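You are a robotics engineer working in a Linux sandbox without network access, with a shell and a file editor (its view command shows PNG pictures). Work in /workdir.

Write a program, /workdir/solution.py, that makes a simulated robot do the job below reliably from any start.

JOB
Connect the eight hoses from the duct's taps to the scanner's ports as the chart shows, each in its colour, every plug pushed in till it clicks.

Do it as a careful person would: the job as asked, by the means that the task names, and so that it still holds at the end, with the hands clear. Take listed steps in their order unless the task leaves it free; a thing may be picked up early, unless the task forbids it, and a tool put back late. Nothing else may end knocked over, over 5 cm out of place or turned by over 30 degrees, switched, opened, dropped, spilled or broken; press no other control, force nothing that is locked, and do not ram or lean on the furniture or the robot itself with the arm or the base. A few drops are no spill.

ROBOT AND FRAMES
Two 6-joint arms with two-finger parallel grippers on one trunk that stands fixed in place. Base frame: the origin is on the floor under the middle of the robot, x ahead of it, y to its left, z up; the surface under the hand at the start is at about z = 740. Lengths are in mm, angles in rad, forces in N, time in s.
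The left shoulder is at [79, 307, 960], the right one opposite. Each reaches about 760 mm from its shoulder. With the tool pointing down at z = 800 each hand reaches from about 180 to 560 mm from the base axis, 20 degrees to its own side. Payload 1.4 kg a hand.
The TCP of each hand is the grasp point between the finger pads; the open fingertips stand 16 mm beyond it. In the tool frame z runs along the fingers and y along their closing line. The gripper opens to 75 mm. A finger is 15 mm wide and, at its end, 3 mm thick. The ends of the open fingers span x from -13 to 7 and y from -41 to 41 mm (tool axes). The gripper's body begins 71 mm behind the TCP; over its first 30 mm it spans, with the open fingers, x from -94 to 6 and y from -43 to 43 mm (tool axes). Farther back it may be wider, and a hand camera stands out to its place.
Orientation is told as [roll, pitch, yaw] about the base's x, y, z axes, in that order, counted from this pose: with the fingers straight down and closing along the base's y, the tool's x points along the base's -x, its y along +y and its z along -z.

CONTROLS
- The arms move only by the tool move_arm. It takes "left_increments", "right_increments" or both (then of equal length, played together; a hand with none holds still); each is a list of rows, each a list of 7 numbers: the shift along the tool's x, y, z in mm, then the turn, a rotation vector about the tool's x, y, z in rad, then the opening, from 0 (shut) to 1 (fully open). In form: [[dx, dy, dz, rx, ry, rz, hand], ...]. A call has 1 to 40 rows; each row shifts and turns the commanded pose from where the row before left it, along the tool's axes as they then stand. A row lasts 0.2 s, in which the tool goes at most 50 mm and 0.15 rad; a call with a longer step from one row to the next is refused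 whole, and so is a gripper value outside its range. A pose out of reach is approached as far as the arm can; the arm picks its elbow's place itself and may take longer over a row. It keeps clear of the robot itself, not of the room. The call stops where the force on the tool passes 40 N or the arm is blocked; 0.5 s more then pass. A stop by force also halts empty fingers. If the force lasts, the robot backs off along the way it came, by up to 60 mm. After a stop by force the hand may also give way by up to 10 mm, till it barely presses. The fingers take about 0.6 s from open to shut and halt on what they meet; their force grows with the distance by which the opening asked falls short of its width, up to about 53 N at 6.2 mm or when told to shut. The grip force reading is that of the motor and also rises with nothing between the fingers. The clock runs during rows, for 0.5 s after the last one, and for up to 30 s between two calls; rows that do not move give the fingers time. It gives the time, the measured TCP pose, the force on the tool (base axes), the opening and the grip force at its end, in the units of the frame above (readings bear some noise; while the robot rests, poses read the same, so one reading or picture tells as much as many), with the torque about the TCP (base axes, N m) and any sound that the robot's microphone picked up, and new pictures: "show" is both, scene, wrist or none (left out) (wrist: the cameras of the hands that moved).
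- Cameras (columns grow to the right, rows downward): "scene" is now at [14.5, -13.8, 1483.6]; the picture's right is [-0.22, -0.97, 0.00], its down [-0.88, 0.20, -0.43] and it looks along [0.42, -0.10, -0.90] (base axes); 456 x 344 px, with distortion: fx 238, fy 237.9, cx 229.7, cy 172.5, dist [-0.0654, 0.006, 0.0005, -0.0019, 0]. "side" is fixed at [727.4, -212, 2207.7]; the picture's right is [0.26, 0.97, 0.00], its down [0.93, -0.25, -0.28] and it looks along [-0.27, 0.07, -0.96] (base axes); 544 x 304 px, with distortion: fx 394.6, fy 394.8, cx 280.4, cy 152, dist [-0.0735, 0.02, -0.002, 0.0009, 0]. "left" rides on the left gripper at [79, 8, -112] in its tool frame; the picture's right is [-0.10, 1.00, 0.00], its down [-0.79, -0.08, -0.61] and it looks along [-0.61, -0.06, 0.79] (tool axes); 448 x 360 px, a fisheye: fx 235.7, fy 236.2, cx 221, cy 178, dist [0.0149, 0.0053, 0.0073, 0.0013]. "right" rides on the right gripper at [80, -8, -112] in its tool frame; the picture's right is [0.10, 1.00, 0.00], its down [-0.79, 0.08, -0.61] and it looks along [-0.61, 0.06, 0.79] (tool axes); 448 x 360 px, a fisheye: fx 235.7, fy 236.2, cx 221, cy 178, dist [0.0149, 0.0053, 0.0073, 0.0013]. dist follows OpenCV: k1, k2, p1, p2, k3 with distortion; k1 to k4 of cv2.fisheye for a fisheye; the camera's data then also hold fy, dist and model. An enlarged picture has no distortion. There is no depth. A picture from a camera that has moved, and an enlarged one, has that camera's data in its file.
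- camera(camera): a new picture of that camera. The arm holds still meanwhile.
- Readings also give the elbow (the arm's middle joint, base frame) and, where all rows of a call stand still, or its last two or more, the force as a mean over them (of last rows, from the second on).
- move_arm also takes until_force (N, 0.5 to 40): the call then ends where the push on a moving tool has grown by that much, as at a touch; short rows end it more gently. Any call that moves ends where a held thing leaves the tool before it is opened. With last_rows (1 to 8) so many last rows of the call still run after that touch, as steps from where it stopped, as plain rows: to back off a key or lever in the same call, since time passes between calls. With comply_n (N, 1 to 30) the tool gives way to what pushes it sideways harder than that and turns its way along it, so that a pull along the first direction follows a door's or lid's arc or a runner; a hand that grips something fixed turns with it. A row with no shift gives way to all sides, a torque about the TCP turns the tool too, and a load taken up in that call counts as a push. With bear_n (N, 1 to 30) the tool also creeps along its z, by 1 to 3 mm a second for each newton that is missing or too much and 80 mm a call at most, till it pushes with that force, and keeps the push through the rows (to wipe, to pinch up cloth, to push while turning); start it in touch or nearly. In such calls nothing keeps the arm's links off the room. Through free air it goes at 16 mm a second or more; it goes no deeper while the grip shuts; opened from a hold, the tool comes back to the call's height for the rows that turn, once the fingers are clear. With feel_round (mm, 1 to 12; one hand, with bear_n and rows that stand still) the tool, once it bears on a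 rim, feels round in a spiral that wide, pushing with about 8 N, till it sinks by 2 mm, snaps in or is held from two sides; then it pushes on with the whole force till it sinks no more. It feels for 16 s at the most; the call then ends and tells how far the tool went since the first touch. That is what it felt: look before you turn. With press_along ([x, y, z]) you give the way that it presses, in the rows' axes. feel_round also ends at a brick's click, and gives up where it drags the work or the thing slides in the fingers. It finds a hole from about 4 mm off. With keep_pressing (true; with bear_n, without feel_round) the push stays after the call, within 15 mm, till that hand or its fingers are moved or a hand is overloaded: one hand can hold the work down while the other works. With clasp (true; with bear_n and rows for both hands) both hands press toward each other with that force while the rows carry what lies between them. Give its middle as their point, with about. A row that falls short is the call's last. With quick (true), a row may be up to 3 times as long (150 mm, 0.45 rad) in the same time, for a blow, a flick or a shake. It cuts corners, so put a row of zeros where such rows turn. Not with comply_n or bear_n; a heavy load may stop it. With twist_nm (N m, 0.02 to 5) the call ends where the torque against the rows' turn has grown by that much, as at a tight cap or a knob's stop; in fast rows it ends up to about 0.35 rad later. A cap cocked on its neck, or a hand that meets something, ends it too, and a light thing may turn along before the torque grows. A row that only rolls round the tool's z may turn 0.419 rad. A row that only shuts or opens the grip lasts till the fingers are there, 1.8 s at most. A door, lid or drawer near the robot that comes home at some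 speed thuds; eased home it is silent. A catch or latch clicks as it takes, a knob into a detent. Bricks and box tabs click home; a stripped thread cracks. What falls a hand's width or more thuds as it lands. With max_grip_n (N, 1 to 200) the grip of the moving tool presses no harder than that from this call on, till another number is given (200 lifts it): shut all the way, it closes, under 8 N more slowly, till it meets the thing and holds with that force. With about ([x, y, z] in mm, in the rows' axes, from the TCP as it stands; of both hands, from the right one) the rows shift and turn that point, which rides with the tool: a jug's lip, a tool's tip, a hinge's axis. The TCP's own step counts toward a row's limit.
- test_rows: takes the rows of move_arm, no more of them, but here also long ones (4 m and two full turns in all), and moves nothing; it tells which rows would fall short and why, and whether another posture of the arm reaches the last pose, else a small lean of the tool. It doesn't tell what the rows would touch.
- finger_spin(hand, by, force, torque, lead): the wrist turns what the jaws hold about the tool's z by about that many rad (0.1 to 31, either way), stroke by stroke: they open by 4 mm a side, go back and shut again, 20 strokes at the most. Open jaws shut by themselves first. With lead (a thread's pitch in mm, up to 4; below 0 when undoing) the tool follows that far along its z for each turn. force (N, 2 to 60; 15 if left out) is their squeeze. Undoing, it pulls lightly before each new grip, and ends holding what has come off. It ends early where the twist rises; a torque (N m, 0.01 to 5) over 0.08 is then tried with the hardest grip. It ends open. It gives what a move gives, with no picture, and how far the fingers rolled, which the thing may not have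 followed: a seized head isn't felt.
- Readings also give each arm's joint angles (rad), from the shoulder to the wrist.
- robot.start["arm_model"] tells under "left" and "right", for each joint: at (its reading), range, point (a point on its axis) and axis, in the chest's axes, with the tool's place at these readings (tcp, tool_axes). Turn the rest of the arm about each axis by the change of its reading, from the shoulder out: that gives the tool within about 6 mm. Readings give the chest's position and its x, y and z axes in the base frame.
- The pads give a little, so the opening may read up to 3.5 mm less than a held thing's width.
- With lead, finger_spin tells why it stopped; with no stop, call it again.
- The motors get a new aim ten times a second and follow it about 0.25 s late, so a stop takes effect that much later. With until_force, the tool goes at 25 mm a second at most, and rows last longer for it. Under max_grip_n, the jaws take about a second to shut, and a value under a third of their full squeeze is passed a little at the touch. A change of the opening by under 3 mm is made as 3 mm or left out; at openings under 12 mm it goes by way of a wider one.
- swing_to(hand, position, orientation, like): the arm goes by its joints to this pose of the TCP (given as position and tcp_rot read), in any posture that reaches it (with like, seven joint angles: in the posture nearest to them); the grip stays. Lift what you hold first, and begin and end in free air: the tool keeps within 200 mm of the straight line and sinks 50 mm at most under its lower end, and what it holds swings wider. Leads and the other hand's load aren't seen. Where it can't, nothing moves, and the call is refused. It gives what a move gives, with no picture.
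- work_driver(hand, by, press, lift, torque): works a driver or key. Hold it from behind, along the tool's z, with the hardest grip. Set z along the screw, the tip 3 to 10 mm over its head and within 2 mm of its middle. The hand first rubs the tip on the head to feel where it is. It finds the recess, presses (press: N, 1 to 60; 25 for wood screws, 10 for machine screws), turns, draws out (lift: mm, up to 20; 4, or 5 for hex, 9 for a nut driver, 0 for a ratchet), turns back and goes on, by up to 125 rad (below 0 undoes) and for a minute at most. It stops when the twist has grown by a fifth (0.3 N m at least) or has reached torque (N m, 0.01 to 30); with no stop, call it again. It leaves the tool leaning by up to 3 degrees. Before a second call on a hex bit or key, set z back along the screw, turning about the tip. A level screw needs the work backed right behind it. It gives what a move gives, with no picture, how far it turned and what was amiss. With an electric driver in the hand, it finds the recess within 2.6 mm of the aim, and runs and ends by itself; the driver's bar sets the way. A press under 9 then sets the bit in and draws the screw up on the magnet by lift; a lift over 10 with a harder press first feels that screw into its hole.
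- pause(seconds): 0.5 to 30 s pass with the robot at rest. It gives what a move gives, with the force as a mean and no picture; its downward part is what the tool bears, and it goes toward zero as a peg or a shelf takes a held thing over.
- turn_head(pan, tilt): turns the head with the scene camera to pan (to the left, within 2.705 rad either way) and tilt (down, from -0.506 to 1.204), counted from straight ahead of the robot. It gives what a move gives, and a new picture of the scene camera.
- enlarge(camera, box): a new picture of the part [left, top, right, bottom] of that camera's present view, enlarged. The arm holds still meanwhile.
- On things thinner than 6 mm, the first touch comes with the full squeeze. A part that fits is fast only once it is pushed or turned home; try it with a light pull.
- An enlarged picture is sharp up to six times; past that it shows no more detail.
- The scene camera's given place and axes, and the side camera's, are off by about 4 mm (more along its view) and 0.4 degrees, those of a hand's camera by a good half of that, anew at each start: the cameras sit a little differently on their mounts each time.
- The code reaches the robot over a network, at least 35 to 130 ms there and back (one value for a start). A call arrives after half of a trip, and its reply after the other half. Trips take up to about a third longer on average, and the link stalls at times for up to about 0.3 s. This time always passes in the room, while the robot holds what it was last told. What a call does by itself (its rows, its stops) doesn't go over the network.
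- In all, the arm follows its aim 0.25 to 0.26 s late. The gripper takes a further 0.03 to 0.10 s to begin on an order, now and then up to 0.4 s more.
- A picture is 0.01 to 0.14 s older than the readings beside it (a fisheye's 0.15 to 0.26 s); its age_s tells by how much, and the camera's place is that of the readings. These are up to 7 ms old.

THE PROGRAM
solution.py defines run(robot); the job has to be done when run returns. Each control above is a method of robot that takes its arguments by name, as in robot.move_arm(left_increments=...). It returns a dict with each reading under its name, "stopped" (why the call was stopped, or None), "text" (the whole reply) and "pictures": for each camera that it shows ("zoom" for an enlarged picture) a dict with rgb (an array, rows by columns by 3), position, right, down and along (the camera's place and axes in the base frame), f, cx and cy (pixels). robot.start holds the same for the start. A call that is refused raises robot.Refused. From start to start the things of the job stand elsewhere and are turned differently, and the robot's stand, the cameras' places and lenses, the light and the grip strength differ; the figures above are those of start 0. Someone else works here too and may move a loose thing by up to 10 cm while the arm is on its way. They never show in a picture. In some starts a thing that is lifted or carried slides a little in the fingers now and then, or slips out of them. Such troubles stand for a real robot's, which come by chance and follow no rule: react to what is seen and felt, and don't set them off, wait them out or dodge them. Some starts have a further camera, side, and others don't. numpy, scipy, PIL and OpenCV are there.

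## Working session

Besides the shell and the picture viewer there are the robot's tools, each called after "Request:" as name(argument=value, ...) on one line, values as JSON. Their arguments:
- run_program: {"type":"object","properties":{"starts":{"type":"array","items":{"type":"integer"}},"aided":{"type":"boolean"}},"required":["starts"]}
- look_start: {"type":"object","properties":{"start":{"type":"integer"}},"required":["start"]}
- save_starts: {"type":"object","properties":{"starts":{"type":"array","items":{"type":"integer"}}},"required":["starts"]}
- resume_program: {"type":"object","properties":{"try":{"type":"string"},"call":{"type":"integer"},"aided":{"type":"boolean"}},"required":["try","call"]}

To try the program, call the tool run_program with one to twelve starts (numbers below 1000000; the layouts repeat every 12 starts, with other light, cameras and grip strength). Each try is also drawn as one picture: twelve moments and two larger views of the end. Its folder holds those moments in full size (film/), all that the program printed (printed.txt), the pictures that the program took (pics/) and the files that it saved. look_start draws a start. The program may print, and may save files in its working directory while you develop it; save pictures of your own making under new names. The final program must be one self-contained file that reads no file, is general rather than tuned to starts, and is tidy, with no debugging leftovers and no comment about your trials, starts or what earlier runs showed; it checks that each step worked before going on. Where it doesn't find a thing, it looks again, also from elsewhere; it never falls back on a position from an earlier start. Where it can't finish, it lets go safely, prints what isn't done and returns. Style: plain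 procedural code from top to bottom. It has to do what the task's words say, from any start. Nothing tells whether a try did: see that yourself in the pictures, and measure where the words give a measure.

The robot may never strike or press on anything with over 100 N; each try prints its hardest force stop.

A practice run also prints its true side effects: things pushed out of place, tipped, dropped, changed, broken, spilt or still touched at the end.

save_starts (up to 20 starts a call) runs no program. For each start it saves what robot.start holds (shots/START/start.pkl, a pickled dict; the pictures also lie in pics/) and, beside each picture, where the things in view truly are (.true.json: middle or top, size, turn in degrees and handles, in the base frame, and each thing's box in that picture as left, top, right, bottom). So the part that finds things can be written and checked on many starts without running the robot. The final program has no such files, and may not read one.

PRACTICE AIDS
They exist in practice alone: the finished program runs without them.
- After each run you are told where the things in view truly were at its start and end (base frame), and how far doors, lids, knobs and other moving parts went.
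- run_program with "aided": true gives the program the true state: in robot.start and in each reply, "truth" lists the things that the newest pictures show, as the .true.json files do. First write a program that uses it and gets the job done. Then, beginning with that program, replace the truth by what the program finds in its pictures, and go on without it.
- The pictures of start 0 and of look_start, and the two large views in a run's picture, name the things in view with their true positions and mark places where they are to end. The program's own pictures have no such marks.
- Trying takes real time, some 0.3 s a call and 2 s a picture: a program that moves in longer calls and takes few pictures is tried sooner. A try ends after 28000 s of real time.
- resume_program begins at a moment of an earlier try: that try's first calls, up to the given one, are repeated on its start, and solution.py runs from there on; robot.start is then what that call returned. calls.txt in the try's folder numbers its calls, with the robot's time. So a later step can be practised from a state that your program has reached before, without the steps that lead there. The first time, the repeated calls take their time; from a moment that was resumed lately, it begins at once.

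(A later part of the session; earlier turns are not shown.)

Request:
run_program(starts=[48,49,50,51,52,53,54,55,56,57,58,59])

```text
start 48: the program ran to its end; ended at 1521 s after 1046 calls; force stops 0; side effects: none; picture: runs/054_start48/film.png
truly, at the start (base frame, mm): red test hose middle [361.0, 207.0, 744.0]; red hose plug middle [313.0, 116.0, 747.0], turned 165.0 degrees; red hose plug middle [354.0, 104.0, 747.0], turned 164.0 degrees; red test hose middle [519.0, 147.0, 744.0]; red hose plug middle [442.0, 79.0, 747.0], turned 143.0 degrees; red hose plug middle [476.0, 54.0, 747.0], turned 143.0 degrees; red test hose middle [452.0, 288.0, 744.0]; red hose plug middle [477.0, 189.0, 747.0], turned -153.0 degrees; red hose plug middle [516.0, 208.0, 747.0], turned -153.0 degrees; red test hose middle [552.0, 238.0, 745.0]; red hose plug middle [591.0, 142.0, 747.0], turned -147.0 degrees; red hose plug middle [630.0, 171.0, 747.0], turned -143.0 degrees; blue test hose middle [347.0, -593.0, 744.0]; blue hose plug middle [300.0, -502.0, 747.0], turned 16.0 degrees; blue hose plug middle [340.0, -490.0, 747.0], turned 16.0 degrees; blue test hose middle [416.0, -480.0, 744.0]
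truly, at the end (base frame, mm): red test hose middle [477.0, -87.0, 863.0]; red hose plug middle [387.0, -45.0, 790.0], turned -17.0 degrees; red hose plug middle [555.0, -95.0, 856.0], turned 45.0 degrees; red test hose middle [458.0, -10.0, 911.0]; red hose plug middle [555.0, -15.0, 856.0], turned 51.0 degrees; red hose plug middle [387.0, -3.0, 790.0], turned -55.0 degrees; red test hose middle [463.0, -113.0, 901.0]; red hose plug middle [555.0, -55.0, 856.0], turned 58.0 degrees; red hose plug middle [387.0, -171.0, 790.0], turned -74.0 degrees; red test hose middle [481.0, -52.0, 898.0]; red hose plug middle [555.0, 25.0, 856.0], turned 66.0 degrees; red hose plug middle [387.0, -87.0, 790.0], turned 99.0 degrees; blue test hose middle [464.0, -184.0, 903.0]; blue hose plug middle [555.0, -245.0, 856.0], turned 121.0 degrees; blue hose plug middle [387.0, -129.0, 790.0], turned -101.0 degrees; blue test hose middle [464.0, -234.0, 906.0]
blue hose from G to 8: the plug has shifted in the fingers
All eight hoses are connected.

start 49: the program ran to its end; ended at 1834 s after 1252 calls; force stops 3, the hardest at 45 N; side effects: red test hose a on the floor; red test hose b on the floor; picture: runs/054_start49/film.png
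truly, at the start (base frame, mm): red test hose middle [323.0, 267.0, 744.0]; red hose plug middle [306.0, 166.0, 747.0], turned -178.0 degrees; red hose plug middle [348.0, 167.0, 747.0], turned -178.0 degrees; red test hose middle [431.0, 150.0, 748.0]; red hose plug middle [451.0, 53.0, 747.0], turned -163.0 degrees; red hose plug middle [492.0, 65.0, 747.0], turned -163.0 degrees; red test hose middle [465.0, 238.0, 744.0]; red hose plug middle [420.0, 146.0, 747.0], turned 166.0 degrees; red hose plug middle [461.0, 136.0, 747.0], turned 166.0 degrees; red test hose middle [696.0, 234.0, 744.0]; red hose plug middle [644.0, 145.0, 747.0], turned 161.0 degrees; blue test hose middle [315.0, -522.0, 746.0]; blue hose plug middle [296.0, -422.0, 747.0], turned 0.0 degrees; blue hose plug middle [329.0, -421.0, 747.0], turned 3.0 degrees; blue test hose middle [366.0, -503.0, 744.0]; blue hose plug middle [395.0, -405.0, 747.0], turned -27.0 degrees
truly, at the end (base frame, mm): red test hose middle [478.0, -54.0, 887.0]; red hose plug middle [387.0, -45.0, 790.0], turned 102.0 degrees; red hose plug middle [555.0, -95.0, 856.0], turned 68.0 degrees; red test hose middle [472.0, -115.0, 903.0]; red hose plug middle [555.0, -55.0, 856.0], turned 84.0 degrees; red hose plug middle [387.0, -171.0, 790.0], turned -50.0 degrees; red test hose middle [110.0, 496.0, 7.0]; red hose plug middle [150.0, 449.0, 8.0], turned -97.0 degrees; red hose plug middle [217.0, 472.0, 9.0], turned -83.0 degrees; red test hose middle [460.0, -25.0, 902.0]; red hose plug middle [555.0, 25.0, 856.0], turned 67.0 degrees; red hose plug middle [387.0, -87.0, 790.0], turned -84.0 degrees; blue test hose middle [465.0, -233.0, 906.0]; blue hose plug middle [555.0, -205.0, 856.0], turned 138.0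 degrees; blue hose plug middle [387.0, -255.0, 790.0], turned -102.0 degrees; blue test hose middle [467.0, -184.0, 902.0]
red hose from C to 5: the plug is not where it was seen
red hose from C to 5: the plug is not where it was seen
red hose from B to 1: hole 1 is not in view
red hose from B to 1: hole 1 is not in view
red hose from B to 1: an arm was held up
red hose from B to 1: an arm was held up
red hose from B to 1: an arm was held up
red hose from B to 1: the hand is held back
red hose from B to 1: a place is out of reach
red hose from B to 1: a place is out of reach
red hose from B to 1: a place is out of reach
red hose from B to 1: a place is out of reach
red hose from B to 1: a place is out of reach
red hose from B to 1: a place is out of reach
red hose from B to 1: a place is out of reach
red hose from B to 1: a place is out of reach
red hose from A to 3: the hose is not where it was seen
blue hose from E to 7: an arm was held up
red hose from B to 1: no red hose can be taken
red hose from B to 1: no red hose can be taken
red hose from B to 1: no red hose can be taken
red hose from B to 1: no red hose can be taken
red hose from B to 1: no red hose can be taken
red hose from B to 1: no red hose can be taken
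red hose from B to 1: no red hose can be taken
red hose from B to 1: no red hose can be taken
red hose from B to 1: no red hose can be taken
red hose from B to 1: no red hose can be taken
red hose from B to 1: no red hose can be taken
Not done: no plug has clicked into 1, B

start 50: the program ran to its end; ended at 1577 s after 1049 calls; force stops 1, the hardest at 44 N; side effects: none; picture: runs/054_start50/film.png
truly, at the start (base frame, mm): red test hose middle [264.0, 233.0, 744.0]; red hose plug middle [202.0, 151.0, 747.0], turned 155.0 degrees; red hose plug middle [240.0, 133.0, 747.0], turned 155.0 degrees; red test hose middle [360.0, 273.0, 744.0]; red hose plug middle [290.0, 198.0, 747.0], turned 149.0 degrees; red hose plug middle [326.0, 176.0, 747.0], turned 149.0 degrees; red test hose middle [427.0, 160.0, 744.0]; red hose plug middle [362.0, 84.0, 747.0], turned 145.0 degrees; red hose plug middle [396.0, 60.0, 747.0], turned 145.0 degrees; red test hose middle [513.0, 234.0, 744.0]; red hose plug middle [455.0, 149.0, 747.0], turned 157.0 degrees; red hose plug middle [494.0, 133.0, 747.0], turned 157.0 degrees; blue test hose middle [208.0, -518.0, 745.0]; blue hose plug middle [209.0, -422.0, 749.0], turned -176.0 degrees; blue hose plug middle [272.0, -443.0, 752.0], turned 134.0 degrees; blue test hose middle [294.0, -470.0, 744.0]
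truly, at the end (base frame, mm): red test hose middle [383.0, -76.0, 882.0]; red hose plug middle [288.0, -121.0, 790.0], turned -5.0 degrees; red hose plug middle [455.0, -5.0, 856.0], turned 79.0 degrees; red test hose middle [380.0, -33.0, 869.0]; red hose plug middle [287.0, 5.0, 790.0], turned -4.0 degrees; red hose plug middle [455.0, -45.0, 856.0], turned 45.0 degrees; red test hose middle [371.0, 15.0, 905.0]; red hose plug middle [455.0, 75.0, 856.0], turned 88.0 degrees; red hose plug middle [288.0, -36.0, 791.0], turned -58.0 degrees; red test hose middle [359.0, 39.0, 910.0]; red hose plug middle [455.0, 35.0, 856.0], turned 58.0 degrees; red hose plug middle [287.0, 47.0, 790.0], turned -62.0 degrees; blue test hose middle [384.0, -235.0, 860.0]; blue hose plug middle [287.0, -247.0, 790.0], turned 75.0 degrees; blue hose plug middle [455.0, -235.0, 856.0], turned 17.0 degrees; blue test hose middle [387.0, -124.0, 883.0]
red hose from A to 3: the pin does not find hole 3
blue hose from F to 4: the plug has shifted in the fingers
All eight hoses are connected.

start 51: the program ran to its end; ended at 1133 s after 755 calls; force stops 1, the hardest at 40 N; side effects: none; picture: runs/054_start51/film.png
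truly, at the start (base frame, mm): red test hose middle [278.0, 264.0, 744.0]; red hose plug middle [293.0, 163.0, 747.0], turned -159.0 degrees; red hose plug middle [332.0, 177.0, 747.0], turned -160.0 degrees; red test hose middle [415.0, 199.0, 744.0]; red hose plug middle [451.0, 103.0, 747.0], turned -147.0 degrees; red hose plug middle [486.0, 125.0, 747.0], turned -147.0 degrees; red test hose middle [495.0, 337.0, 744.0]; red hose plug middle [464.0, 240.0, 747.0], turned 175.0 degrees; red hose plug middle [506.0, 234.0, 747.0], turned 175.0 degrees; red test hose middle [563.0, 312.0, 744.0]; red hose plug middle [563.0, 211.0, 747.0], turned -169.0 degrees; red hose plug middle [593.0, 215.0, 747.0], turned -174.0 degrees; blue test hose middle [344.0, -445.0, 744.0]; blue hose plug middle [299.0, -353.0, 747.0], turned 14.0 degrees; blue hose plug middle [340.0, -343.0, 747.0], turned 14.0 degrees; blue test hose middle [460.0, -414.0, 744.0]
truly, at the end (base frame, mm): red test hose middle [475.0, -38.0, 864.0]; red hose plug middle [387.0, 5.0, 790.0], turned -16.0 degrees; red hose plug middle [555.0, -45.0, 856.0], turned 43.0 degrees; red test hose middle [462.0, 21.0, 902.0]; red hose plug middle [555.0, 75.0, 856.0], turned 67.0 degrees; red hose plug middle [387.0, -37.0, 790.0], turned -77.0 degrees; red test hose middle [462.0, -59.0, 900.0]; red hose plug middle [555.0, -5.0, 856.0], turned 58.0 degrees; red hose plug middle [387.0, -121.0, 790.0], turned -87.0 degrees; red test hose middle [479.0, 33.0, 861.0]; red hose plug middle [555.0, 35.0, 856.0], turned 20.0 degrees; red hose plug middle [387.0, 47.0, 790.0], turned -57.0 degrees; blue test hose middle [463.0, -182.0, 906.0]; blue hose plug middle [555.0, -155.0, 856.0], turned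 136.0 degrees; blue hose plug middle [387.0, -205.0, 790.0], turned -99.0 degrees; blue test hose middle [465.0, -133.0, 903.0]
red hose from B to 1: the fingers do not get down to the plug
All eight hoses are connected.

start 52: the program ran to its end; ended at 1235 s after 797 calls; force stops 0; side effects: none; picture: runs/054_start52/film.png
truly, at the start (base frame, mm): red test hose middle [457.0, 271.0, 745.0]; red hose plug middle [406.0, 182.0, 747.0], turned 162.0 degrees; red hose plug middle [446.0, 168.0, 747.0], turned 163.0 degrees; red test hose middle [298.0, 310.0, 744.0]; red hose plug middle [279.0, 209.0, 747.0], turned -179.0 degrees; red hose plug middle [321.0, 210.0, 747.0], turned -179.0 degrees; red test hose middle [499.0, 329.0, 744.0]; red hose plug middle [488.0, 227.0, 747.0], turned -174.0 degrees; red hose plug middle [532.0, 232.0, 747.0], turned -173.0 degrees; red test hose middle [646.0, 301.0, 744.0]; red hose plug middle [637.0, 199.0, 747.0], turned -173.0 degrees; red hose plug middle [679.0, 204.0, 747.0], turned -173.0 degrees; blue test hose middle [276.0, -393.0, 744.0]; blue hose plug middle [312.0, -297.0, 747.0], turned -32.0 degrees; blue hose plug middle [348.0, -319.0, 747.0], turned -32.0 degrees; blue test hose middle [389.0, -457.0, 744.0]
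truly, at the end (base frame, mm): red test hose middle [465.0, -13.0, 902.0]; red hose plug middle [555.0, 45.0, 856.0], turned 58.0 degrees; red hose plug middle [388.0, -71.0, 790.0], turned -66.0 degrees; red test hose middle [475.0, 10.0, 867.0]; red hose plug middle [387.0, 55.0, 790.0], turned -16.0 degrees; red hose plug middle [555.0, 5.0, 856.0], turned 44.0 degrees; red test hose middle [457.0, 97.0, 909.0]; red hose plug middle [555.0, 85.0, 856.0], turned 55.0 degrees; red hose plug middle [387.0, 97.0, 790.0], turned -67.0 degrees; red test hose middle [468.0, 66.0, 904.0]; red hose plug middle [555.0, 125.0, 856.0], turned 70.0 degrees; red hose plug middle [387.0, 13.0, 790.0], turned -78.0 degrees; blue test hose middle [461.0, -124.0, 907.0]; blue hose plug middle [555.0, -105.0, 856.0], turned 137.0 degrees; blue hose plug middle [387.0, -155.0, 790.0], turned -103.0 degrees; blue test hose middle [467.0, -80.0, 903.0]
red hose from A to 3: the fingers do not get down to the plug
blue hose from G to 8: the hand is held back
All eight hoses are connected.

start 53: the program ran to its end; ended at 3030 s after 1912 calls; force stops 1, the hardest at 40 N; side effects: blue test hose a on the floor; blue test hose b on the floor; picture: runs/054_start53/film.png
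truly, at the start (base frame, mm): red test hose middle [294.0, 253.0, 744.0]; red hose plug middle [237.0, 167.0, 747.0], turned 158.0 degrees; red hose plug middle [276.0, 152.0, 747.0], turned 158.0 degrees; red test hose middle [404.0, 171.0, 744.0]; red hose plug middle [370.0, 85.0, 747.0], turned 152.0 degrees; red hose plug middle [407.0, 66.0, 747.0], turned 152.0 degrees; red test hose middle [428.0, 284.0, 744.0]; red hose plug middle [438.0, 182.0, 747.0], turned -162.0 degrees; red hose plug middle [478.0, 194.0, 747.0], turned -162.0 degrees; red test hose middle [598.0, 185.0, 744.0]; red hose plug middle [571.0, 85.0, 747.0], turned 177.0 degrees; red hose plug middle [613.0, 83.0, 747.0], turned 177.0 degrees; blue test hose middle [310.0, -503.0, 744.0]; blue hose plug middle [243.0, -428.0, 747.0], turned 34.0 degrees; blue hose plug middle [278.0, -404.0, 747.0], turned 34.0 degrees; blue test hose middle [408.0, -584.0, 744.0]
truly, at the end (base frame, mm): red test hose middle [404.0, -58.0, 904.0]; red hose plug middle [505.0, -95.0, 856.0], turned 40.0 degrees; red hose plug middle [337.0, -45.0, 790.0], turned -58.0 degrees; red test hose middle [429.0, -33.0, 895.0]; red hose plug middle [505.0, -15.0, 856.0], turned 61.0 degrees; red hose plug middle [338.0, -3.0, 790.0], turned 120.0 degrees; red test hose middle [433.0, -126.0, 875.0]; red hose plug middle [337.0, -171.0, 790.0], turned -13.0 degrees; red hose plug middle [505.0, -55.0, 856.0], turned 55.0 degrees; red test hose middle [426.0, -50.0, 900.0]; red hose plug middle [338.0, -87.0, 791.0], turned -10.0 degrees; red hose plug middle [505.0, 25.0, 856.0], turned 59.0 degrees; blue test hose middle [423.0, -172.0, 896.0]; blue hose plug middle [505.0, -245.0, 856.0], turned -26.0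 degrees; blue hose plug middle [337.0, -129.0, 790.0], turned 33.0 degrees; blue test hose middle [409.0, -200.0, 895.0]
red hose from B to 1: the hand is held back
red hose from B to 1: the hand is held back
red hose from B to 1: the hand is held back
blue hose from E to 7: the fingers do not get down to the plug
blue hose from E to 7: the fingers do not get down to the plug
blue hose from E to 7: an arm was held up
blue hose from F to 4: the hanging plug does not come between the fingers
blue hose from F to 4: the hanging plug does not come between the fingers
blue hose from F to 4: the hanging plug does not come between the fingers
blue hose from F to 4: a place is out of reach
blue hose from F to 4: a place is out of reach
blue hose from F to 4: a place is out of reach
blue hose from F to 4: a place is out of reach
blue hose from F to 4: a place is out of reach
blue hose from F to 4: a place is out of reach
blue hose from F to 4: a place is out of reach
blue hose from F to 4: a place is out of reach
blue hose from F to 4: a place is out of reach
blue hose from F to 4: a place is out of reach
blue hose from F to 4: a place is out of reach
blue hose from G to 8: the hose is not where it was seen
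blue hose from G to 8: the plug is not where it was seen
blue hose from G to 8: the fingers do not get down to the plug
blue hose from G to 8: a place is out of reach
blue hose from G to 8: a place is out of reach
blue hose from G to 8: a place is out of reach
blue hose from G to 8: a place is out of reach
blue hose from G to 8: a place is out of reach
blue hose from G to 8: a place is out of reach
blue hose from G to 8: a place is out of reach
blue hose from G to 8: a place is out of reach
blue hose from G to 8: a place is out of reach
blue hose from G to 8: a place is out of reach
blue hose from G to 8: a place is out of reach
blue hose from H to 6: the hose is not where it was seen
blue hose from F to 4: the fingers did not close on the hose
blue hose from G to 8: no blue hose can be taken
blue hose from G to 8: no blue hose can be taken
blue hose from G to 8: no blue hose can be taken
blue hose from G to 8: no blue hose can be taken
blue hose from G to 8: no blue hose can be taken
blue hose from G to 8: no blue hose can be taken
blue hose from G to 8: no blue hose can be taken
blue hose from G to 8: no blue hose can be taken
blue hose from G to 8: no blue hose can be taken
blue hose from G to 8: no blue hose can be taken
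blue hose from G to 8: no blue hose can be taken
Not done: no plug has clicked into 8, G

start 54: the program ran to its end; ended at 1199 s after 765 calls; force stops 1, the hardest at 40 N; side effects: none; picture: runs/054_start54/film.png
truly, at the start (base frame, mm): red test hose middle [303.0, 443.0, 744.0]; red hose plug middle [297.0, 340.0, 747.0], turned -171.0 degrees; red hose plug middle [339.0, 347.0, 747.0], turned -171.0 degrees; red test hose middle [425.0, 326.0, 744.0]; red hose plug middle [461.0, 230.0, 747.0], turned -148.0 degrees; red hose plug middle [497.0, 253.0, 747.0], turned -148.0 degrees; red test hose middle [488.0, 448.0, 744.0]; red hose plug middle [476.0, 346.0, 747.0], turned -175.0 degrees; red hose plug middle [517.0, 350.0, 747.0], turned -175.0 degrees; red test hose middle [574.0, 366.0, 744.0]; red hose plug middle [637.0, 285.0, 747.0], turned -154.0 degrees; blue test hose middle [320.0, -392.0, 745.0]; blue hose plug middle [304.0, -290.0, 747.0], turned -2.0 degrees; blue hose plug middle [349.0, -293.0, 747.0], turned -4.0 degrees; blue test hose middle [367.0, -350.0, 744.0]; blue hose plug middle [399.0, -251.0, 747.0], turned -30.0 degrees
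truly, at the end (base frame, mm): red test hose middle [474.0, 111.0, 864.0]; red hose plug middle [387.0, 155.0, 790.0], turned -16.0 degrees; red hose plug middle [555.0, 105.0, 856.0], turned 43.0 degrees; red test hose middle [456.0, 187.0, 909.0]; red hose plug middle [555.0, 185.0, 856.0], turned 52.0 degrees; red hose plug middle [387.0, 197.0, 790.0], turned -65.0 degrees; red test hose middle [463.0, 87.0, 902.0]; red hose plug middle [555.0, 145.0, 856.0], turned 59.0 degrees; red hose plug middle [387.0, 29.0, 790.0], turned -68.0 degrees; red test hose middle [467.0, 164.0, 904.0]; red hose plug middle [555.0, 225.0, 856.0], turned 69.0 degrees; red hose plug middle [387.0, 113.0, 790.0], turned -78.0 degrees; blue test hose middle [461.0, -29.0, 907.0]; blue hose plug middle [555.0, -5.0, 856.0], turned 137.0 degrees; blue hose plug middle [387.0, -55.0, 790.0], turned -119.0 degrees; blue test hose middle [465.0, 18.0, 903.0]
All eight hoses are connected.

start 55: the program ran to its end; ended at 1131 s after 726 calls; force stops 1, the hardest at 40 N; side effects: none; picture: runs/054_start55/film.png
truly, at the start (base frame, mm): red test hose middle [260.0, 332.0, 744.0]; red hose plug middle [263.0, 229.0, 747.0], turned -167.0 degrees; red hose plug middle [303.0, 239.0, 747.0], turned -167.0 degrees; red test hose middle [375.0, 316.0, 744.0]; red hose plug middle [351.0, 216.0, 747.0], turned 178.0 degrees; red hose plug middle [393.0, 215.0, 747.0], turned 178.0 degrees; red test hose middle [454.0, 234.0, 744.0]; red hose plug middle [414.0, 139.0, 747.0], turned 169.0 degrees; red hose plug middle [456.0, 132.0, 747.0], turned 169.0 degrees; red test hose middle [515.0, 313.0, 744.0]; red hose plug middle [516.0, 210.0, 747.0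], turned -167.0 degrees; red hose plug middle [557.0, 219.0, 747.0], turned -167.0 degrees; blue test hose middle [224.0, -438.0, 744.0]; blue hose plug middle [258.0, -342.0, 747.0], turned -31.0 degrees; blue hose plug middle [294.0, -363.0, 747.0], turned -31.0 degrees; blue test hose middle [377.0, -428.0, 744.0]
truly, at the end (base frame, mm): red test hose middle [427.0, 21.0, 866.0]; red hose plug middle [337.0, 47.0, 790.0], turned -11.0 degrees; red hose plug middle [505.0, 35.0, 856.0], turned 50.0 degrees; red test hose middle [426.0, -36.0, 863.0]; red hose plug middle [337.0, 5.0, 790.0], turned -9.0 degrees; red hose plug middle [505.0, -45.0, 856.0], turned 42.0 degrees; red test hose middle [410.0, -51.0, 895.0]; red hose plug middle [504.0, -5.0, 856.0], turned 55.0 degrees; red hose plug middle [337.0, -121.0, 790.0], turned -82.0 degrees; red test hose middle [412.0, 20.0, 902.0]; red hose plug middle [505.0, 75.0, 856.0], turned 64.0 degrees; red hose plug middle [337.0, -37.0, 790.0], turned -77.0 degrees; blue test hose middle [426.0, -164.0, 862.0]; blue hose plug middle [337.0, -205.0, 790.0], turned -169.0 degrees; blue hose plug middle [505.0, -155.0, 856.0], turned 139.0 degrees; blue test hose middle [410.0, -240.0, 908.0]
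All eight hoses are connected.

start 56: the program ran to its end; ended at 1156 s after 793 calls; force stops 3, the hardest at 41 N; side effects: none; picture: runs/054_start56/film.png
truly, at the start (base frame, mm): red test hose middle [343.0, 268.0, 744.0]; red hose plug middle [354.0, 166.0, 747.0], turned -161.0 degrees; red hose plug middle [394.0, 180.0, 747.0], turned -162.0 degrees; red test hose middle [275.0, 331.0, 744.0]; red hose plug middle [233.0, 238.0, 747.0], turned 167.0 degrees; red hose plug middle [272.0, 227.0, 747.0], turned 169.0 degrees; red test hose middle [425.0, 356.0, 744.0]; red hose plug middle [390.0, 259.0, 747.0], turned 172.0 degrees; red hose plug middle [432.0, 253.0, 747.0], turned 172.0 degrees; red test hose middle [530.0, 309.0, 744.0]; red hose plug middle [538.0, 206.0, 747.0], turned -163.0 degrees; red hose plug middle [578.0, 218.0, 747.0], turned -163.0 degrees; blue test hose middle [189.0, -433.0, 744.0]; blue hose plug middle [189.0, -331.0, 747.0], turned -12.0 degrees; blue hose plug middle [230.0, -339.0, 747.0], turned -12.0 degrees; blue test hose middle [293.0, -434.0, 744.0]
truly, at the end (base frame, mm): red test hose middle [363.0, 47.0, 906.0]; red hose plug middle [455.0, 5.0, 856.0], turned 39.0 degrees; red hose plug middle [287.0, 55.0, 790.0], turned -48.0 degrees; red test hose middle [359.0, 102.0, 909.0]; red hose plug middle [455.0, 85.0, 856.0], turned 48.0 degrees; red hose plug middle [287.0, 97.0, 790.0], turned -64.0 degrees; red test hose middle [369.0, -20.0, 904.0]; red hose plug middle [455.0, 45.0, 856.0], turned 54.0 degrees; red hose plug middle [288.0, -71.0, 790.0], turned -41.0 degrees; red test hose middle [370.0, 63.0, 905.0]; red hose plug middle [455.0, 125.0, 856.0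], turned 62.0 degrees; red hose plug middle [288.0, 13.0, 790.0], turned -52.0 degrees; blue test hose middle [380.0, -175.0, 873.0]; blue hose plug middle [287.0, -198.0, 790.0], turned -173.0 degrees; blue hose plug middle [455.0, -185.0, 856.0], turned 123.0 degrees; blue test hose middle [362.0, -132.0, 908.0]
All eight hoses are connected.

start 57: the program ran to its end; ended at 1265 s after 830 calls; force stops 0; side effects: none; picture: runs/054_start57/film.png
truly, at the start (base frame, mm): red test hose middle [294.0, 406.0, 744.0]; red hose plug middle [300.0, 303.0, 747.0], turned -165.0 degrees; red hose plug middle [341.0, 314.0, 747.0], turned -165.0 degrees; red test hose middle [413.0, 427.0, 744.0]; red hose plug middle [401.0, 325.0, 747.0], turned -175.0 degrees; red hose plug middle [443.0, 329.0, 747.0], turned -175.0 degrees; red test hose middle [533.0, 333.0, 748.0]; red hose plug middle [467.0, 262.0, 748.0], turned -48.0 degrees; red hose plug middle [495.0, 241.0, 747.0], turned -18.0 degrees; red test hose middle [579.0, 315.0, 744.0]; red hose plug middle [622.0, 224.0, 747.0], turned -142.0 degrees; red hose plug middle [656.0, 244.0, 747.0], turned -143.0 degrees; blue test hose middle [373.0, -323.0, 744.0]; blue hose plug middle [308.0, -244.0, 747.0], turned 29.0 degrees; blue hose plug middle [344.0, -224.0, 747.0], turned 28.0 degrees; blue test hose middle [409.0, -424.0, 746.0]
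truly, at the end (base frame, mm): red test hose middle [474.0, 60.0, 864.0]; red hose plug middle [387.0, 105.0, 790.0], turned -18.0 degrees; red hose plug middle [555.0, 55.0, 856.0], turned 42.0 degrees; red test hose middle [464.0, 38.0, 902.0]; red hose plug middle [554.0, 95.0, 856.0], turned 56.0 degrees; red hose plug middle [387.0, -21.0, 790.0], turned -63.0 degrees; red test hose middle [457.0, 148.0, 910.0]; red hose plug middle [387.0, 147.0, 790.0], turned 127.0 degrees; red hose plug middle [555.0, 135.0, 856.0], turned -130.0 degrees; red test hose middle [467.0, 116.0, 904.0]; red hose plug middle [555.0, 175.0, 856.0], turned 67.0 degrees; red hose plug middle [387.0, 63.0, 790.0], turned -80.0 degrees; blue test hose middle [465.0, -93.0, 906.0]; blue hose plug middle [555.0, -55.0, 856.0], turned 142.0 degrees; blue hose plug middle [387.0, -105.0, 790.0], turned -108.0 degrees; blue test hose middle [457.0, -145.0, 908.0]
All eight hoses are connected.

start 58: the program ran to its end; ended at 1283 s after 841 calls; force stops 0; side effects: none; picture: runs/054_start58/film.png
truly, at the start (base frame, mm): red test hose middle [354.0, 208.0, 744.0]; red hose plug middle [292.0, 126.0, 747.0], turned 155.0 degrees; red hose plug middle [330.0, 108.0, 747.0], turned 155.0 degrees; red test hose middle [440.0, 205.0, 744.0]; red hose plug middle [451.0, 104.0, 747.0], turned -165.0 degrees; red hose plug middle [492.0, 115.0, 747.0], turned -165.0 degrees; red test hose middle [478.0, 297.0, 744.0]; red hose plug middle [473.0, 194.0, 747.0], turned -171.0 degrees; red hose plug middle [515.0, 201.0, 747.0], turned -171.0 degrees; red test hose middle [672.0, 297.0, 744.0]; red hose plug middle [620.0, 208.0, 747.0], turned 162.0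 degrees; red hose plug middle [660.0, 195.0, 747.0], turned 162.0 degrees; blue test hose middle [324.0, -531.0, 745.0]; blue hose plug middle [305.0, -429.0, 747.0], turned 0.0 degrees; blue hose plug middle [354.0, -432.0, 747.0], turned -5.0 degrees; blue test hose middle [507.0, -394.0, 744.0]
truly, at the end (base frame, mm): red test hose middle [476.0, -32.0, 860.0]; red hose plug middle [387.0, 5.0, 790.0], turned -5.0 degrees; red hose plug middle [555.0, -45.0, 856.0], turned 36.0 degrees; red test hose middle [459.0, 48.0, 909.0]; red hose plug middle [555.0, 35.0, 856.0], turned 45.0 degrees; red hose plug middle [387.0, 47.0, 790.0], turned -63.0 degrees; red test hose middle [480.0, -79.0, 878.0]; red hose plug middle [387.0, -121.0, 790.0], turned -15.0 degrees; red hose plug middle [555.0, -5.0, 856.0], turned 51.0 degrees; red test hose middle [468.0, 14.0, 903.0]; red hose plug middle [555.0, 75.0, 856.0], turned 60.0 degrees; red hose plug middle [387.0, -37.0, 790.0], turned -72.0 degrees; blue test hose middle [461.0, -175.0, 908.0]; blue hose plug middle [555.0, -155.0, 856.0], turned 133.0 degrees; blue hose plug middle [387.0, -205.0, 790.0], turned -103.0 degrees; blue test hose middle [479.0, -232.0, 860.0]
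blue hose from G to 8: the hand is held back
All eight hoses are connected.

start 59: the program ran to its end; ended at 1305 s after 826 calls; force stops 1, the hardest at 46 N; side effects: none; picture: runs/054_start59/film.png
truly, at the start (base frame, mm): red test hose middle [379.0, 439.0, 744.0]; red hose plug middle [371.0, 337.0, 747.0], turned -173.0 degrees; red hose plug middle [412.0, 342.0, 747.0], turned -173.0 degrees; red test hose middle [461.0, 373.0, 745.0]; red hose plug middle [415.0, 280.0, 747.0], turned 167.0 degrees; red hose plug middle [463.0, 270.0, 747.0], turned 169.0 degrees; red test hose middle [549.0, 285.0, 749.0]; red hose plug middle [514.0, 185.0, 747.0], turned -172.0 degrees; red hose plug middle [556.0, 191.0, 747.0], turned -172.0 degrees; red test hose middle [516.0, 362.0, 745.0]; red hose plug middle [550.0, 265.0, 747.0], turned -147.0 degrees; red hose plug middle [591.0, 290.0, 747.0], turned -146.0 degrees; blue test hose middle [352.0, -345.0, 744.0]; blue hose plug middle [345.0, -243.0, 747.0], turned -8.0 degrees; blue hose plug middle [386.0, -248.0, 747.0], turned -8.0 degrees; blue test hose middle [446.0, -393.0, 744.0]
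truly, at the end (base frame, mm): red test hose middle [505.0, 91.0, 905.0]; red hose plug middle [604.0, 55.0, 856.0], turned 44.0 degrees; red hose plug middle [437.0, 105.0, 790.0], turned -78.0 degrees; red test hose middle [519.0, 28.0, 903.0]; red hose plug middle [605.0, 95.0, 856.0], turned 60.0 degrees; red hose plug middle [437.0, -21.0, 790.0], turned -45.0 degrees; red test hose middle [500.0, 134.0, 906.0]; red hose plug middle [605.0, 135.0, 856.0], turned 60.0 degrees; red hose plug middle [437.0, 147.0, 790.0], turned -16.0 degrees; red test hose middle [525.0, 99.0, 898.0]; red hose plug middle [605.0, 175.0, 856.0], turned -77.0 degrees; red hose plug middle [437.0, 63.0, 790.0], turned 118.0 degrees; blue test hose middle [514.0, -82.0, 906.0]; blue hose plug middle [605.0, -55.0, 856.0], turned 133.0 degrees; blue hose plug middle [437.0, -105.0, 790.0], turned -119.0 degrees; blue test hose middle [516.0, -33.0, 903.0]
blue hose from H to 6: the fingers do not get down to the plug
All eight hoses are connected.
```

```bash
cd /workdir && python3 dev/sum.py runs/054_start49 runs/054_start53 | cut -c1-260
```

```text
## runs/054_start49
13 D2: Slllh Hhhh <poor grip 0.98>h Hhhh LOST(54)h H-6hhh f0.93/0.48 D+ 2+ D@28 2@28
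113 C5: S !125[the plug is not where it was seen]
126 C5: Sl !139[the plug is not where it was seen]
140 C5: S P(4.0) (161 thud) Sllllll <shallow grip> Slllh Hhhh f0.62/0.2 C+ 5+ (264 force) C@28 5@28
272 B1: S P(3.6) Slllh Hhhhh f0.82/0.59 B+ !368[hole 1 is not in view]
377 B1:h Hhhh f0.42/0.55 B+ !425[hole 1 is not in view]
434 B1:h Hhhhh H-6hh H-15hhh !471[an arm was held up] !479[an arm was held up]
483 B1:h Hhhhh H-6hh H-15hhh <not settled> !518[an arm was held up] <not settled>
527 B1:h Hhhhh H-6hh H-15hhh f0.45/0.51 B+ !593[the hand is held back] !602[a place is out of reach] !604[a place is out of reach] !606[a place is out of reach] !610[a place is out of reach] !612[a place is out of reach] !616[a place is out of reach] !618[a pl
620 A3: S (628 thud) P(0.0) !639[the hose is not where it was seen]
640 A3: S P(0.0) P(2.3) Slllh Hhhhh f0.81/0.42 A+ 3+ A@28 3@28
755 E7: Sllllll (783 thud left the tool) !783[an arm was held up] LOST(783)
785 E7: Slllh Hhhhhh f0.22/0.63 E+ 7+ E@28 (862 force) 7@28
865 F4: Slllh Hhhhh f0.65/0.6 F+ 4+ F@28 4@28
941 G8: Slllh Hhhhh f0.53/0.53 G+ 8+ G@28 8@28
1017 H6: S P(3.2) Slllh Hhhhhhh f0.31/0.61 H+ 6+ H@28 (1120 force) 6@28
1123 B1: S S !1137[no red hose can be taken]
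1138 B1: S S !1148[no red hose can be taken]
1149 B1: S S !1159[no red hose can be taken]
1160 B1: S S !1170[no red hose can be taken]
1171 B1: S S !1181[no red hose can be taken]
1182 B1: S S !1192[no red hose can be taken]
1193 B1: S S !1203[no red hose can be taken]
1204 B1: S S !1214[no red hose can be taken]
1215 B1: S S !1225[no red hose can be taken]
1226 B1: S S !1236[no red hose can be taken]
1237 B1: S S !1247[no red hose can be taken]
## runs/054_start53
13 D2: Slllh Hhhhh f0.71/0.43 D+ 2+ D@28 2@34
88 C5: Slllh Hhhh f0.65/0.15 C+ 5+ C@28 5@34
167 B1: Slllh Hhhhhh LOST(205)h Hhhhhhhhh H-6hhh f0.5/0.67 B+ !276[the hand is held back]
285 B1:h Hhhhh LOST(298)h Hhhhh LOST(313)h H-6hhh f0.5/0.55 B+ !356[the hand is held back]
365 B1:h Hhhhhhhhh H-6hhh f0.54/0.56 B+ !433[the hand is held back]
447 B1: Sllllh Hhhhhh LOST(487)h Hhhhhh LOST(505)h H-6hhh f0.78/0.49 B+ 1+ B@28 <tilted 22 58.1 [-0.4 -1.3  0.4]> 1@40s
571 A3: S P(3.5) Slllh Hhhh f0.45/0.21 A+ 3+ A@28 3@28
674 E7: Sllllll !700[the fingers do not get down to the plug]
701 E7: Sllllll !726[the fingers do not get down to the plug]
727 E7: S P(3.8) Slllll (773 thud left the tool) !773[an arm was held up] LOST(773)
775 E7: S P(0.0) P(0.0) P(3.2) S P(3.2) S P(3.8) S P(4.1) Slllll <shallow grip> Slllh Hhhhhhh f0.5/0.61 E+ 7+ E@28 7@28
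991 F4: S P(3.5) Slllllh Hhhh f0.36/1.07h Hhh H-6hh H-15h Hhhh H72hhh H24hh !1112[the hanging plug does not come between the fingers]
1116 F4:h Hhhh H-6hh H-15h Hhhh H72hhh H24hh !1174[the hanging plug does not come between the fingers]
1178 F4:h Hhhh H-6hh H-15h Hhhh H72hhhh H24hhh !1240[the hanging plug does not come between the fingers]
1249 F4: S P(3.2) Slllll <shallow grip> !1296[a place is out of reach] !1298[a place is out of reach] !1302[a place is out of reach] !1304[a place is out of reach] !1308[a place is out of reach] !1310[a place is out of reach] !1312[a place is out of reach] !13
1324 G8: S (1332 thud) !1334[the hose is not where it was seen]
1335 G8: S !1346[the plug is not where it was seen]
1347 G8: S P(3.5) Sllllll !1395[the fingers do not get down to the plug]
1396 G8: Sllllll <shallow grip> !1424[a place is out of reach] !1426[a place is out of reach] !1428[a place is out of reach] !1432[a place is out of reach] !1434[a place is out of reach] !1436[a place is out of reach] !1440[a place is out of reach] !1442[a pla
1450 H6: S (1459 thud) !1461[the hose is not where it was seen]
1462 H6: S (1479 force) P(26.1) Slllh Hhhhh f0.33/0.49 H- H+ 6+ H@28 6@28
1577 F4: S S P(0.0) P(0.0) P(0.0) !1618[the fingers did not close on the hose]
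1620 F4: S S P(3.2) S Slllh Hhhhhhhhh H-6hh H-15h Hhhh f1.03/0.86h Hhhh f0.18/0.85 F+ 4+ F@28 4@28
1785 G8: S S !1799[no blue hose can be taken]
1800 G8: S S !1810[no blue hose can be taken]
1811 G8: S S !1821[no blue hose can be taken]
1822 G8: S S !1832[no blue hose can be taken]
1833 G8: S S !1843[no blue hose can be taken]
1844 G8: S S !1854[no blue hose can be taken]
1855 G8: S S !1865[no blue hose can be taken]
1866 G8: S S !1876[no blue hose can be taken]
1877 G8: S S !1887[no blue hose can be taken]
1888 G8: S S !1898[no blue hose can be taken]
1899 G8: S S !1909[no blue hose can be taken]
```

```bash
cd /workdir && python3 dev/sum.py runs/054_start{48,50,51,52,54,55,56,57,58,59} | cut -c1-260
```

```text
## runs/054_start48
13 D2: Slllh Hhhh f0.54/0.22 D+ 2+ D@28 2@34
99 C5: Slllh Hhhh f0.54/0.35 C+ 5+ 5:14/4.6 5:20/7.2 C@28 <tilted 20 53.5 [-0.7  0.8 -2.5]> 5@40s
191 B1: Slllh Hhhhh f0.48/0.5 B+ 1+ B@28 1@34
274 A3: S P(4.0) Slllh Hhhh H-6hhh LOST(338)h H-6hhh f0.59/0.78 A+ 3- 3+ A@28 3@28
411 E7: Sllllh Hhhhhh f0.34/0.72 E+ 7+ E@28 7@28
492 F4: Slllllh Hhhhh f0.54/0.73 F+ 4+ F@28 4@28
588 G8: S P(4.0) Slllh Hhhh f0.29/0.67 G- G- G- !715[the plug has shifted in the fingers]
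724 G8:h Hhh H-6hhhh f0.33/0.76 G- G- G- G- G- G- G+ 8+ G@28 8@28
923 H6: S P(3.1) Slllh Hhhhh f0.45/0.68 H- H+ 6+ H@28 6@28
## runs/054_start50
13 D2: Slllh Hhhh f0.64/0.42 D+ 2+ D@28 <tilted 20 54.7 [ 1.5  0.7 -2.8]> 2@34s
93 C5: Slllh Hhhh f0.69/0.24 C+ 5+ 5:14/4.1 5:20/6.1 C@28 <tilted 20 54.5 [-0.6  2.4 -1.3]> 5@34s
184 B1: S P(3.9) Slllh Hhhhh f0.68/0.54 B+ 1+ 1:14/5.2 1:20/6.4 B@28 <tilted 21 55.6 [-0.2  0.8 -3.1]> 1@28s
294 A3: S P(3.6) Slllh Hhhhh f0.68/0.55 A+ 3- 3- 3- 3- 3- 3- 3- !521[the pin does not find hole 3]
530 A3:h Hhhh f0.63/0.41 A+ 3+ A@28 <tilted 20 55.1 [ 0.9  2.2 -2.5]> 3@28s
588 E7: Sllllh Hhhh f0.34/0.59 E+ 7+ E@28 <tilted 21 54.8 [-0.7  2.7  6.4]> 7@28s
675 F4: Slllh Hhhh f0.13/0.96 F- !732[the plug has shifted in the fingers]
741 F4:h Hhh H-6hhh f0.21/0.5 F+ 4+ F@34 <tilted 24 55.0 [-5.9  8.4 -2. ]>~~~~~ <tilted 22 55.1 [-3.2  4.4  5.2]> 4@34s
832 G8: Slllh Hhhh f0.24/1.03h Hhhhhh f0.21/0.49 G+ 8+ G@28 <tilted 22 55.1 [0.3 2.6 5.6]> 8@28s
935 H6: S P(3.6) Slllh Hhhh f0.18/0.6 H+ 6+ H@28 <tilted 22 55.1 [-0.9  3.6  5.9]> (1039 force) 6@28s
## runs/054_start51
13 D2: Slllh Hhhh f0.64/0.21 D+ 2+ D@28 2@28
88 C5: Slllh Hhhh f0.56/0.18 C+ 5+ C@28 (162 force) 5@34
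165 B1: Sllllll !191[the fingers do not get down to the plug]
192 B1: Sllllllh Hhhh f1.13/0.33h Hhhh f0.37/0.36 B+ 1+ B@28 1@28
298 A3: S P(3.7) Slllh Hhhhh f0.58/0.42 A+ 3+ A@28 3@28
405 E7: Slllh Hhhhh f0.49/0.63 E+ 7+ E@28 7@28
486 F4: Slllh Hhhhh f0.48/0.62 F+ 4+ F@28 4@28
563 G8: Slllh Hhhhh f0.52/0.46 G+ 8+ G@28 8@28
640 H6: S P(2.5) Slllh Hhhhh f0.44/0.51 H+ 6+ H@28 6@28
## runs/054_start52
13 D2: Slllh Hhhh f0.55/0.27 D+ 2+ D@28 2@28
83 C5: Slllh Hhhhh f0.53/0.4 C+ 5+ C@28 5@28
161 B1: Sllllh Hhhhh f0.81/0.43 B+ 1+ B@28 1@28
242 A3: Sllllll !268[the fingers do not get down to the plug]
269 A3: S P(2.8) Slllh Hhhhh f0.58/0.73 A+ 3+ A@28 3@28
370 E7: Slllh Hhhhh f0.46/0.67 E+ 7- 7+ E@28 7@28
476 F4: Slllh Hhhh f0.4/0.7 F+ 4+ F@28 4@28
559 G8: Slllh Hhhhh f0.36/0.57 G+ !625[the hand is held back]
634 G8:h Hhhh f0.31/0.44 G+ 8+ G@28 8@28
691 H6: S P(1.6) Slllh Hhhhh f0.71/0.69 H+ 6+ H@28 6@28
## runs/054_start54
13 D2: Slllh Hhhh f0.62/0.16 D+ 2+ D@28 2@28
81 C5: Slllh Hhhh f0.65/0.37 C+ 5+ C@28 5@28
165 B1: Slllh Hhhhh f0.8/0.38 B+ 1+ B@28 1@28
241 A3: S P(3.8) Slllh Hhhhh f0.62/0.44 A+ 3+ (332 force) A@28 3@28
340 E7: Slllh Hhhhh f0.51/0.77 E+ 7+ E@28 7@28
416 F4: Slllh Hhhhh f0.4/0.58 F+ 4+ F@28 4@28
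495 G8: Slllh Hhhhhhh H-6hh H-15hhhh <poor grip 0.96>h H-15hhhhh <poor grip 1.13>h Hhhh <poor grip 1.14>h Hhhh f0.89/0.78 G+ 8+ G@28 8@28
652 H6: S P(2.0) Slllh Hhhhh f0.37/0.6 H+ 6+ H@28 6@28
## runs/054_start55
13 D2: Slllh Hhhh f0.62/0.33 D+ 2+ D@28 2@28
90 C5: Slllh Hhhhh f0.55/0.84 C+ 5+ 5:14/5.1 5:20/7.4 C@28 <tilted 24 53.3 [ 0.9  1.5 -1.4]> 5@34s
178 B1: Slllh Hhhh f0.58/0.44 B+ 1+ B@28 1@28
255 A3: Slllh Hhhh f0.56/0.64 A+ 3+ (324 force) A@28 <tilted 20 54.1 [ 0.3 -1.  -1.7]> 3@34s
338 E7: Slllh Hhhh f0.22/0.51 E+ 7+ E@28 7@28
410 F4: Slllh Hhhh f0.24/0.39 F+ 4+ F@28 4@28
485 G8: Sllllh Hhhhh <poor grip 0.96>h Hhhhh <poor grip 1.02>h H-6hh H-15hhh Hhhh f0.67/0.66 G+ 8+ G@28 8@28
613 H6: S P(3.4) Slllh Hhhhh f0.48/0.43 H+ 6+ H@28 6@28
## runs/054_start56
13 D2: Slllh Hhhh f0.88/0.33 D+ 2+ D@28 <tilted 20 55.6 [ 0.5 -0.9  4.5]> 2@34s
89 C5: Slllh Hhhhh f0.57/0.67 C+ 5+ (163 force) C@28 <tilted 24 56.2 [-1.4 -0.6  4.2]> 5@34
177 B1: Slllh Hhhhh f0.66/0.32 B+ 1+ B@28 <tilted 22 56.2 [-0.1 -1.4  5.8]> 1@34s
266 A3: Slllh Hhhhh f0.82/0.32 A+ 3+ A@28 <tilted 21 55.9 [-1.  -1.   4.1]> (353 force) 3@34s
356 E7: Slllh Hhhh f0.19/0.56 E+ 7+ E@28 <tilted 19 56.4 [ 1.2 -1.  -0.8]> (440 force) 7@28s
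443 F4: Slllh Hhhh f0.23/0.54 F+ 4- 4- 4+ 4:14/3.7 4:20/5.3 4+ 4:14/4.9 4:20/6.4 F@28 <tilted 19 56.1 [-0.  -0.9 -1.2]> 4@34s
584 G8: Slllh Hhhh f0.25/0.48 G+ 8+ G@28 <tilted 20 56.4 [ 0.1  0.6 -1.5]> 8@28s
666 H6: S P(4.1) Slllh Hhhhh f0.28/0.55 H+ 6+ 6:14/4.4 6:20/6.3 H@34 <tilted 21 55.8 [ 0.6  0.7 -1. ]> 6@28s
## runs/054_start57
13 D2: Slllh Hhhhh f0.6/0.26 D+ 2+ D@28 2@28
93 C5: Slllh Hhhh f0.49/0.5 C+ 5+ C@28 5@28
171 B1: S P(4.2) Slllh Hhhh f0.74/0.32 B+ 1+ B@28 1@28
269 A3: S P(3.0) Slllh Hhhh f0.72/0.34 A+ 3+ A@28 3@28
370 E7: Sllll (394 thud)h Hhhhhh f0.3/0.68 E- E+ 7+ E@28 7@28
476 F4: S P(3.3) Sllll <shallow grip> Slllh Hhhhhh f0.74/0.89 F+ 4- 4+ F@28 4@28
622 G8: S P(3.6) Slllh Hhhh f0.32/0.61 G+ 8+ G@28 8@28
718 H6: S P(2.4) Slllh Hhhhh f0.43/0.58 H+ 6+ H@28 6@28
## runs/054_start58
13 D2: Slllh Hhhh f0.87/0.41 D- D+ 2+ D@28 2@28
92 C5: Slllh Hhhh f0.96/0.29 C+ 5+ C@28 5@34
172 B1: Sllllh Hhhhh f0.93/0.53 B+ 1+ B@28 1@28
252 A3: S P(0.0) P(3.0) Slllh Hhhhh f0.69/0.4 A+ 3+ A@28 3@28
362 E7: Sllllh Hhhhh f0.48/0.65 E+ 7- 7+ E@28 7@28
481 F4: Slllh Hhhhh <poor grip 1.00>h Hhhhh f0.41/0.55 F+ 4+ F@28 4@28
573 G8: S P(3.8) Slllh Hhhhh f0.47/0.62 G+ !660[the hand is held back]
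669 G8:h Hhhh f0.51/0.28 G+ 8+ G@28 8@28
728 H6: S P(3.2) Slllh Hhhhh f0.46/0.57 H+ 6+ H@28 6@28
## runs/054_start59
13 D2: Slllh Hhhh f0.59/0.44 D- D+ 2+ D@28 (96 force) 2@28
99 C5: Slllh Hhhhh f0.61/0.51 C+ 5+ C@28 5@28
180 B1: S P(4.0) S P(3.6) Slllh Hhhhhhhhh H-6hhhhhh H-15hhh Hhhhh f0.64/0.88 B+ 1+ B@28 1@28
359 A3: S P(3.2) Slllh Hhhh f0.85/0.24 A+ 3+ A@28 3@28
456 E7: Slllh Hhhhh f0.4/0.67 E+ 7+ (528 blocked) E@28 7@28
536 F4: Slllh Hhhhh f0.36/0.69 F+ 4+ F@28 4@28
613 G8: Slllh Hhhhh f0.47/0.59 G+ 8+ G@28 8@28
689 H6: Sllllll !715[the fingers do not get down to the plug]
716 H6: S P(3.6) Slllh Hhhhh f0.53/0.58 H+ 6+ H@28 6@28
```

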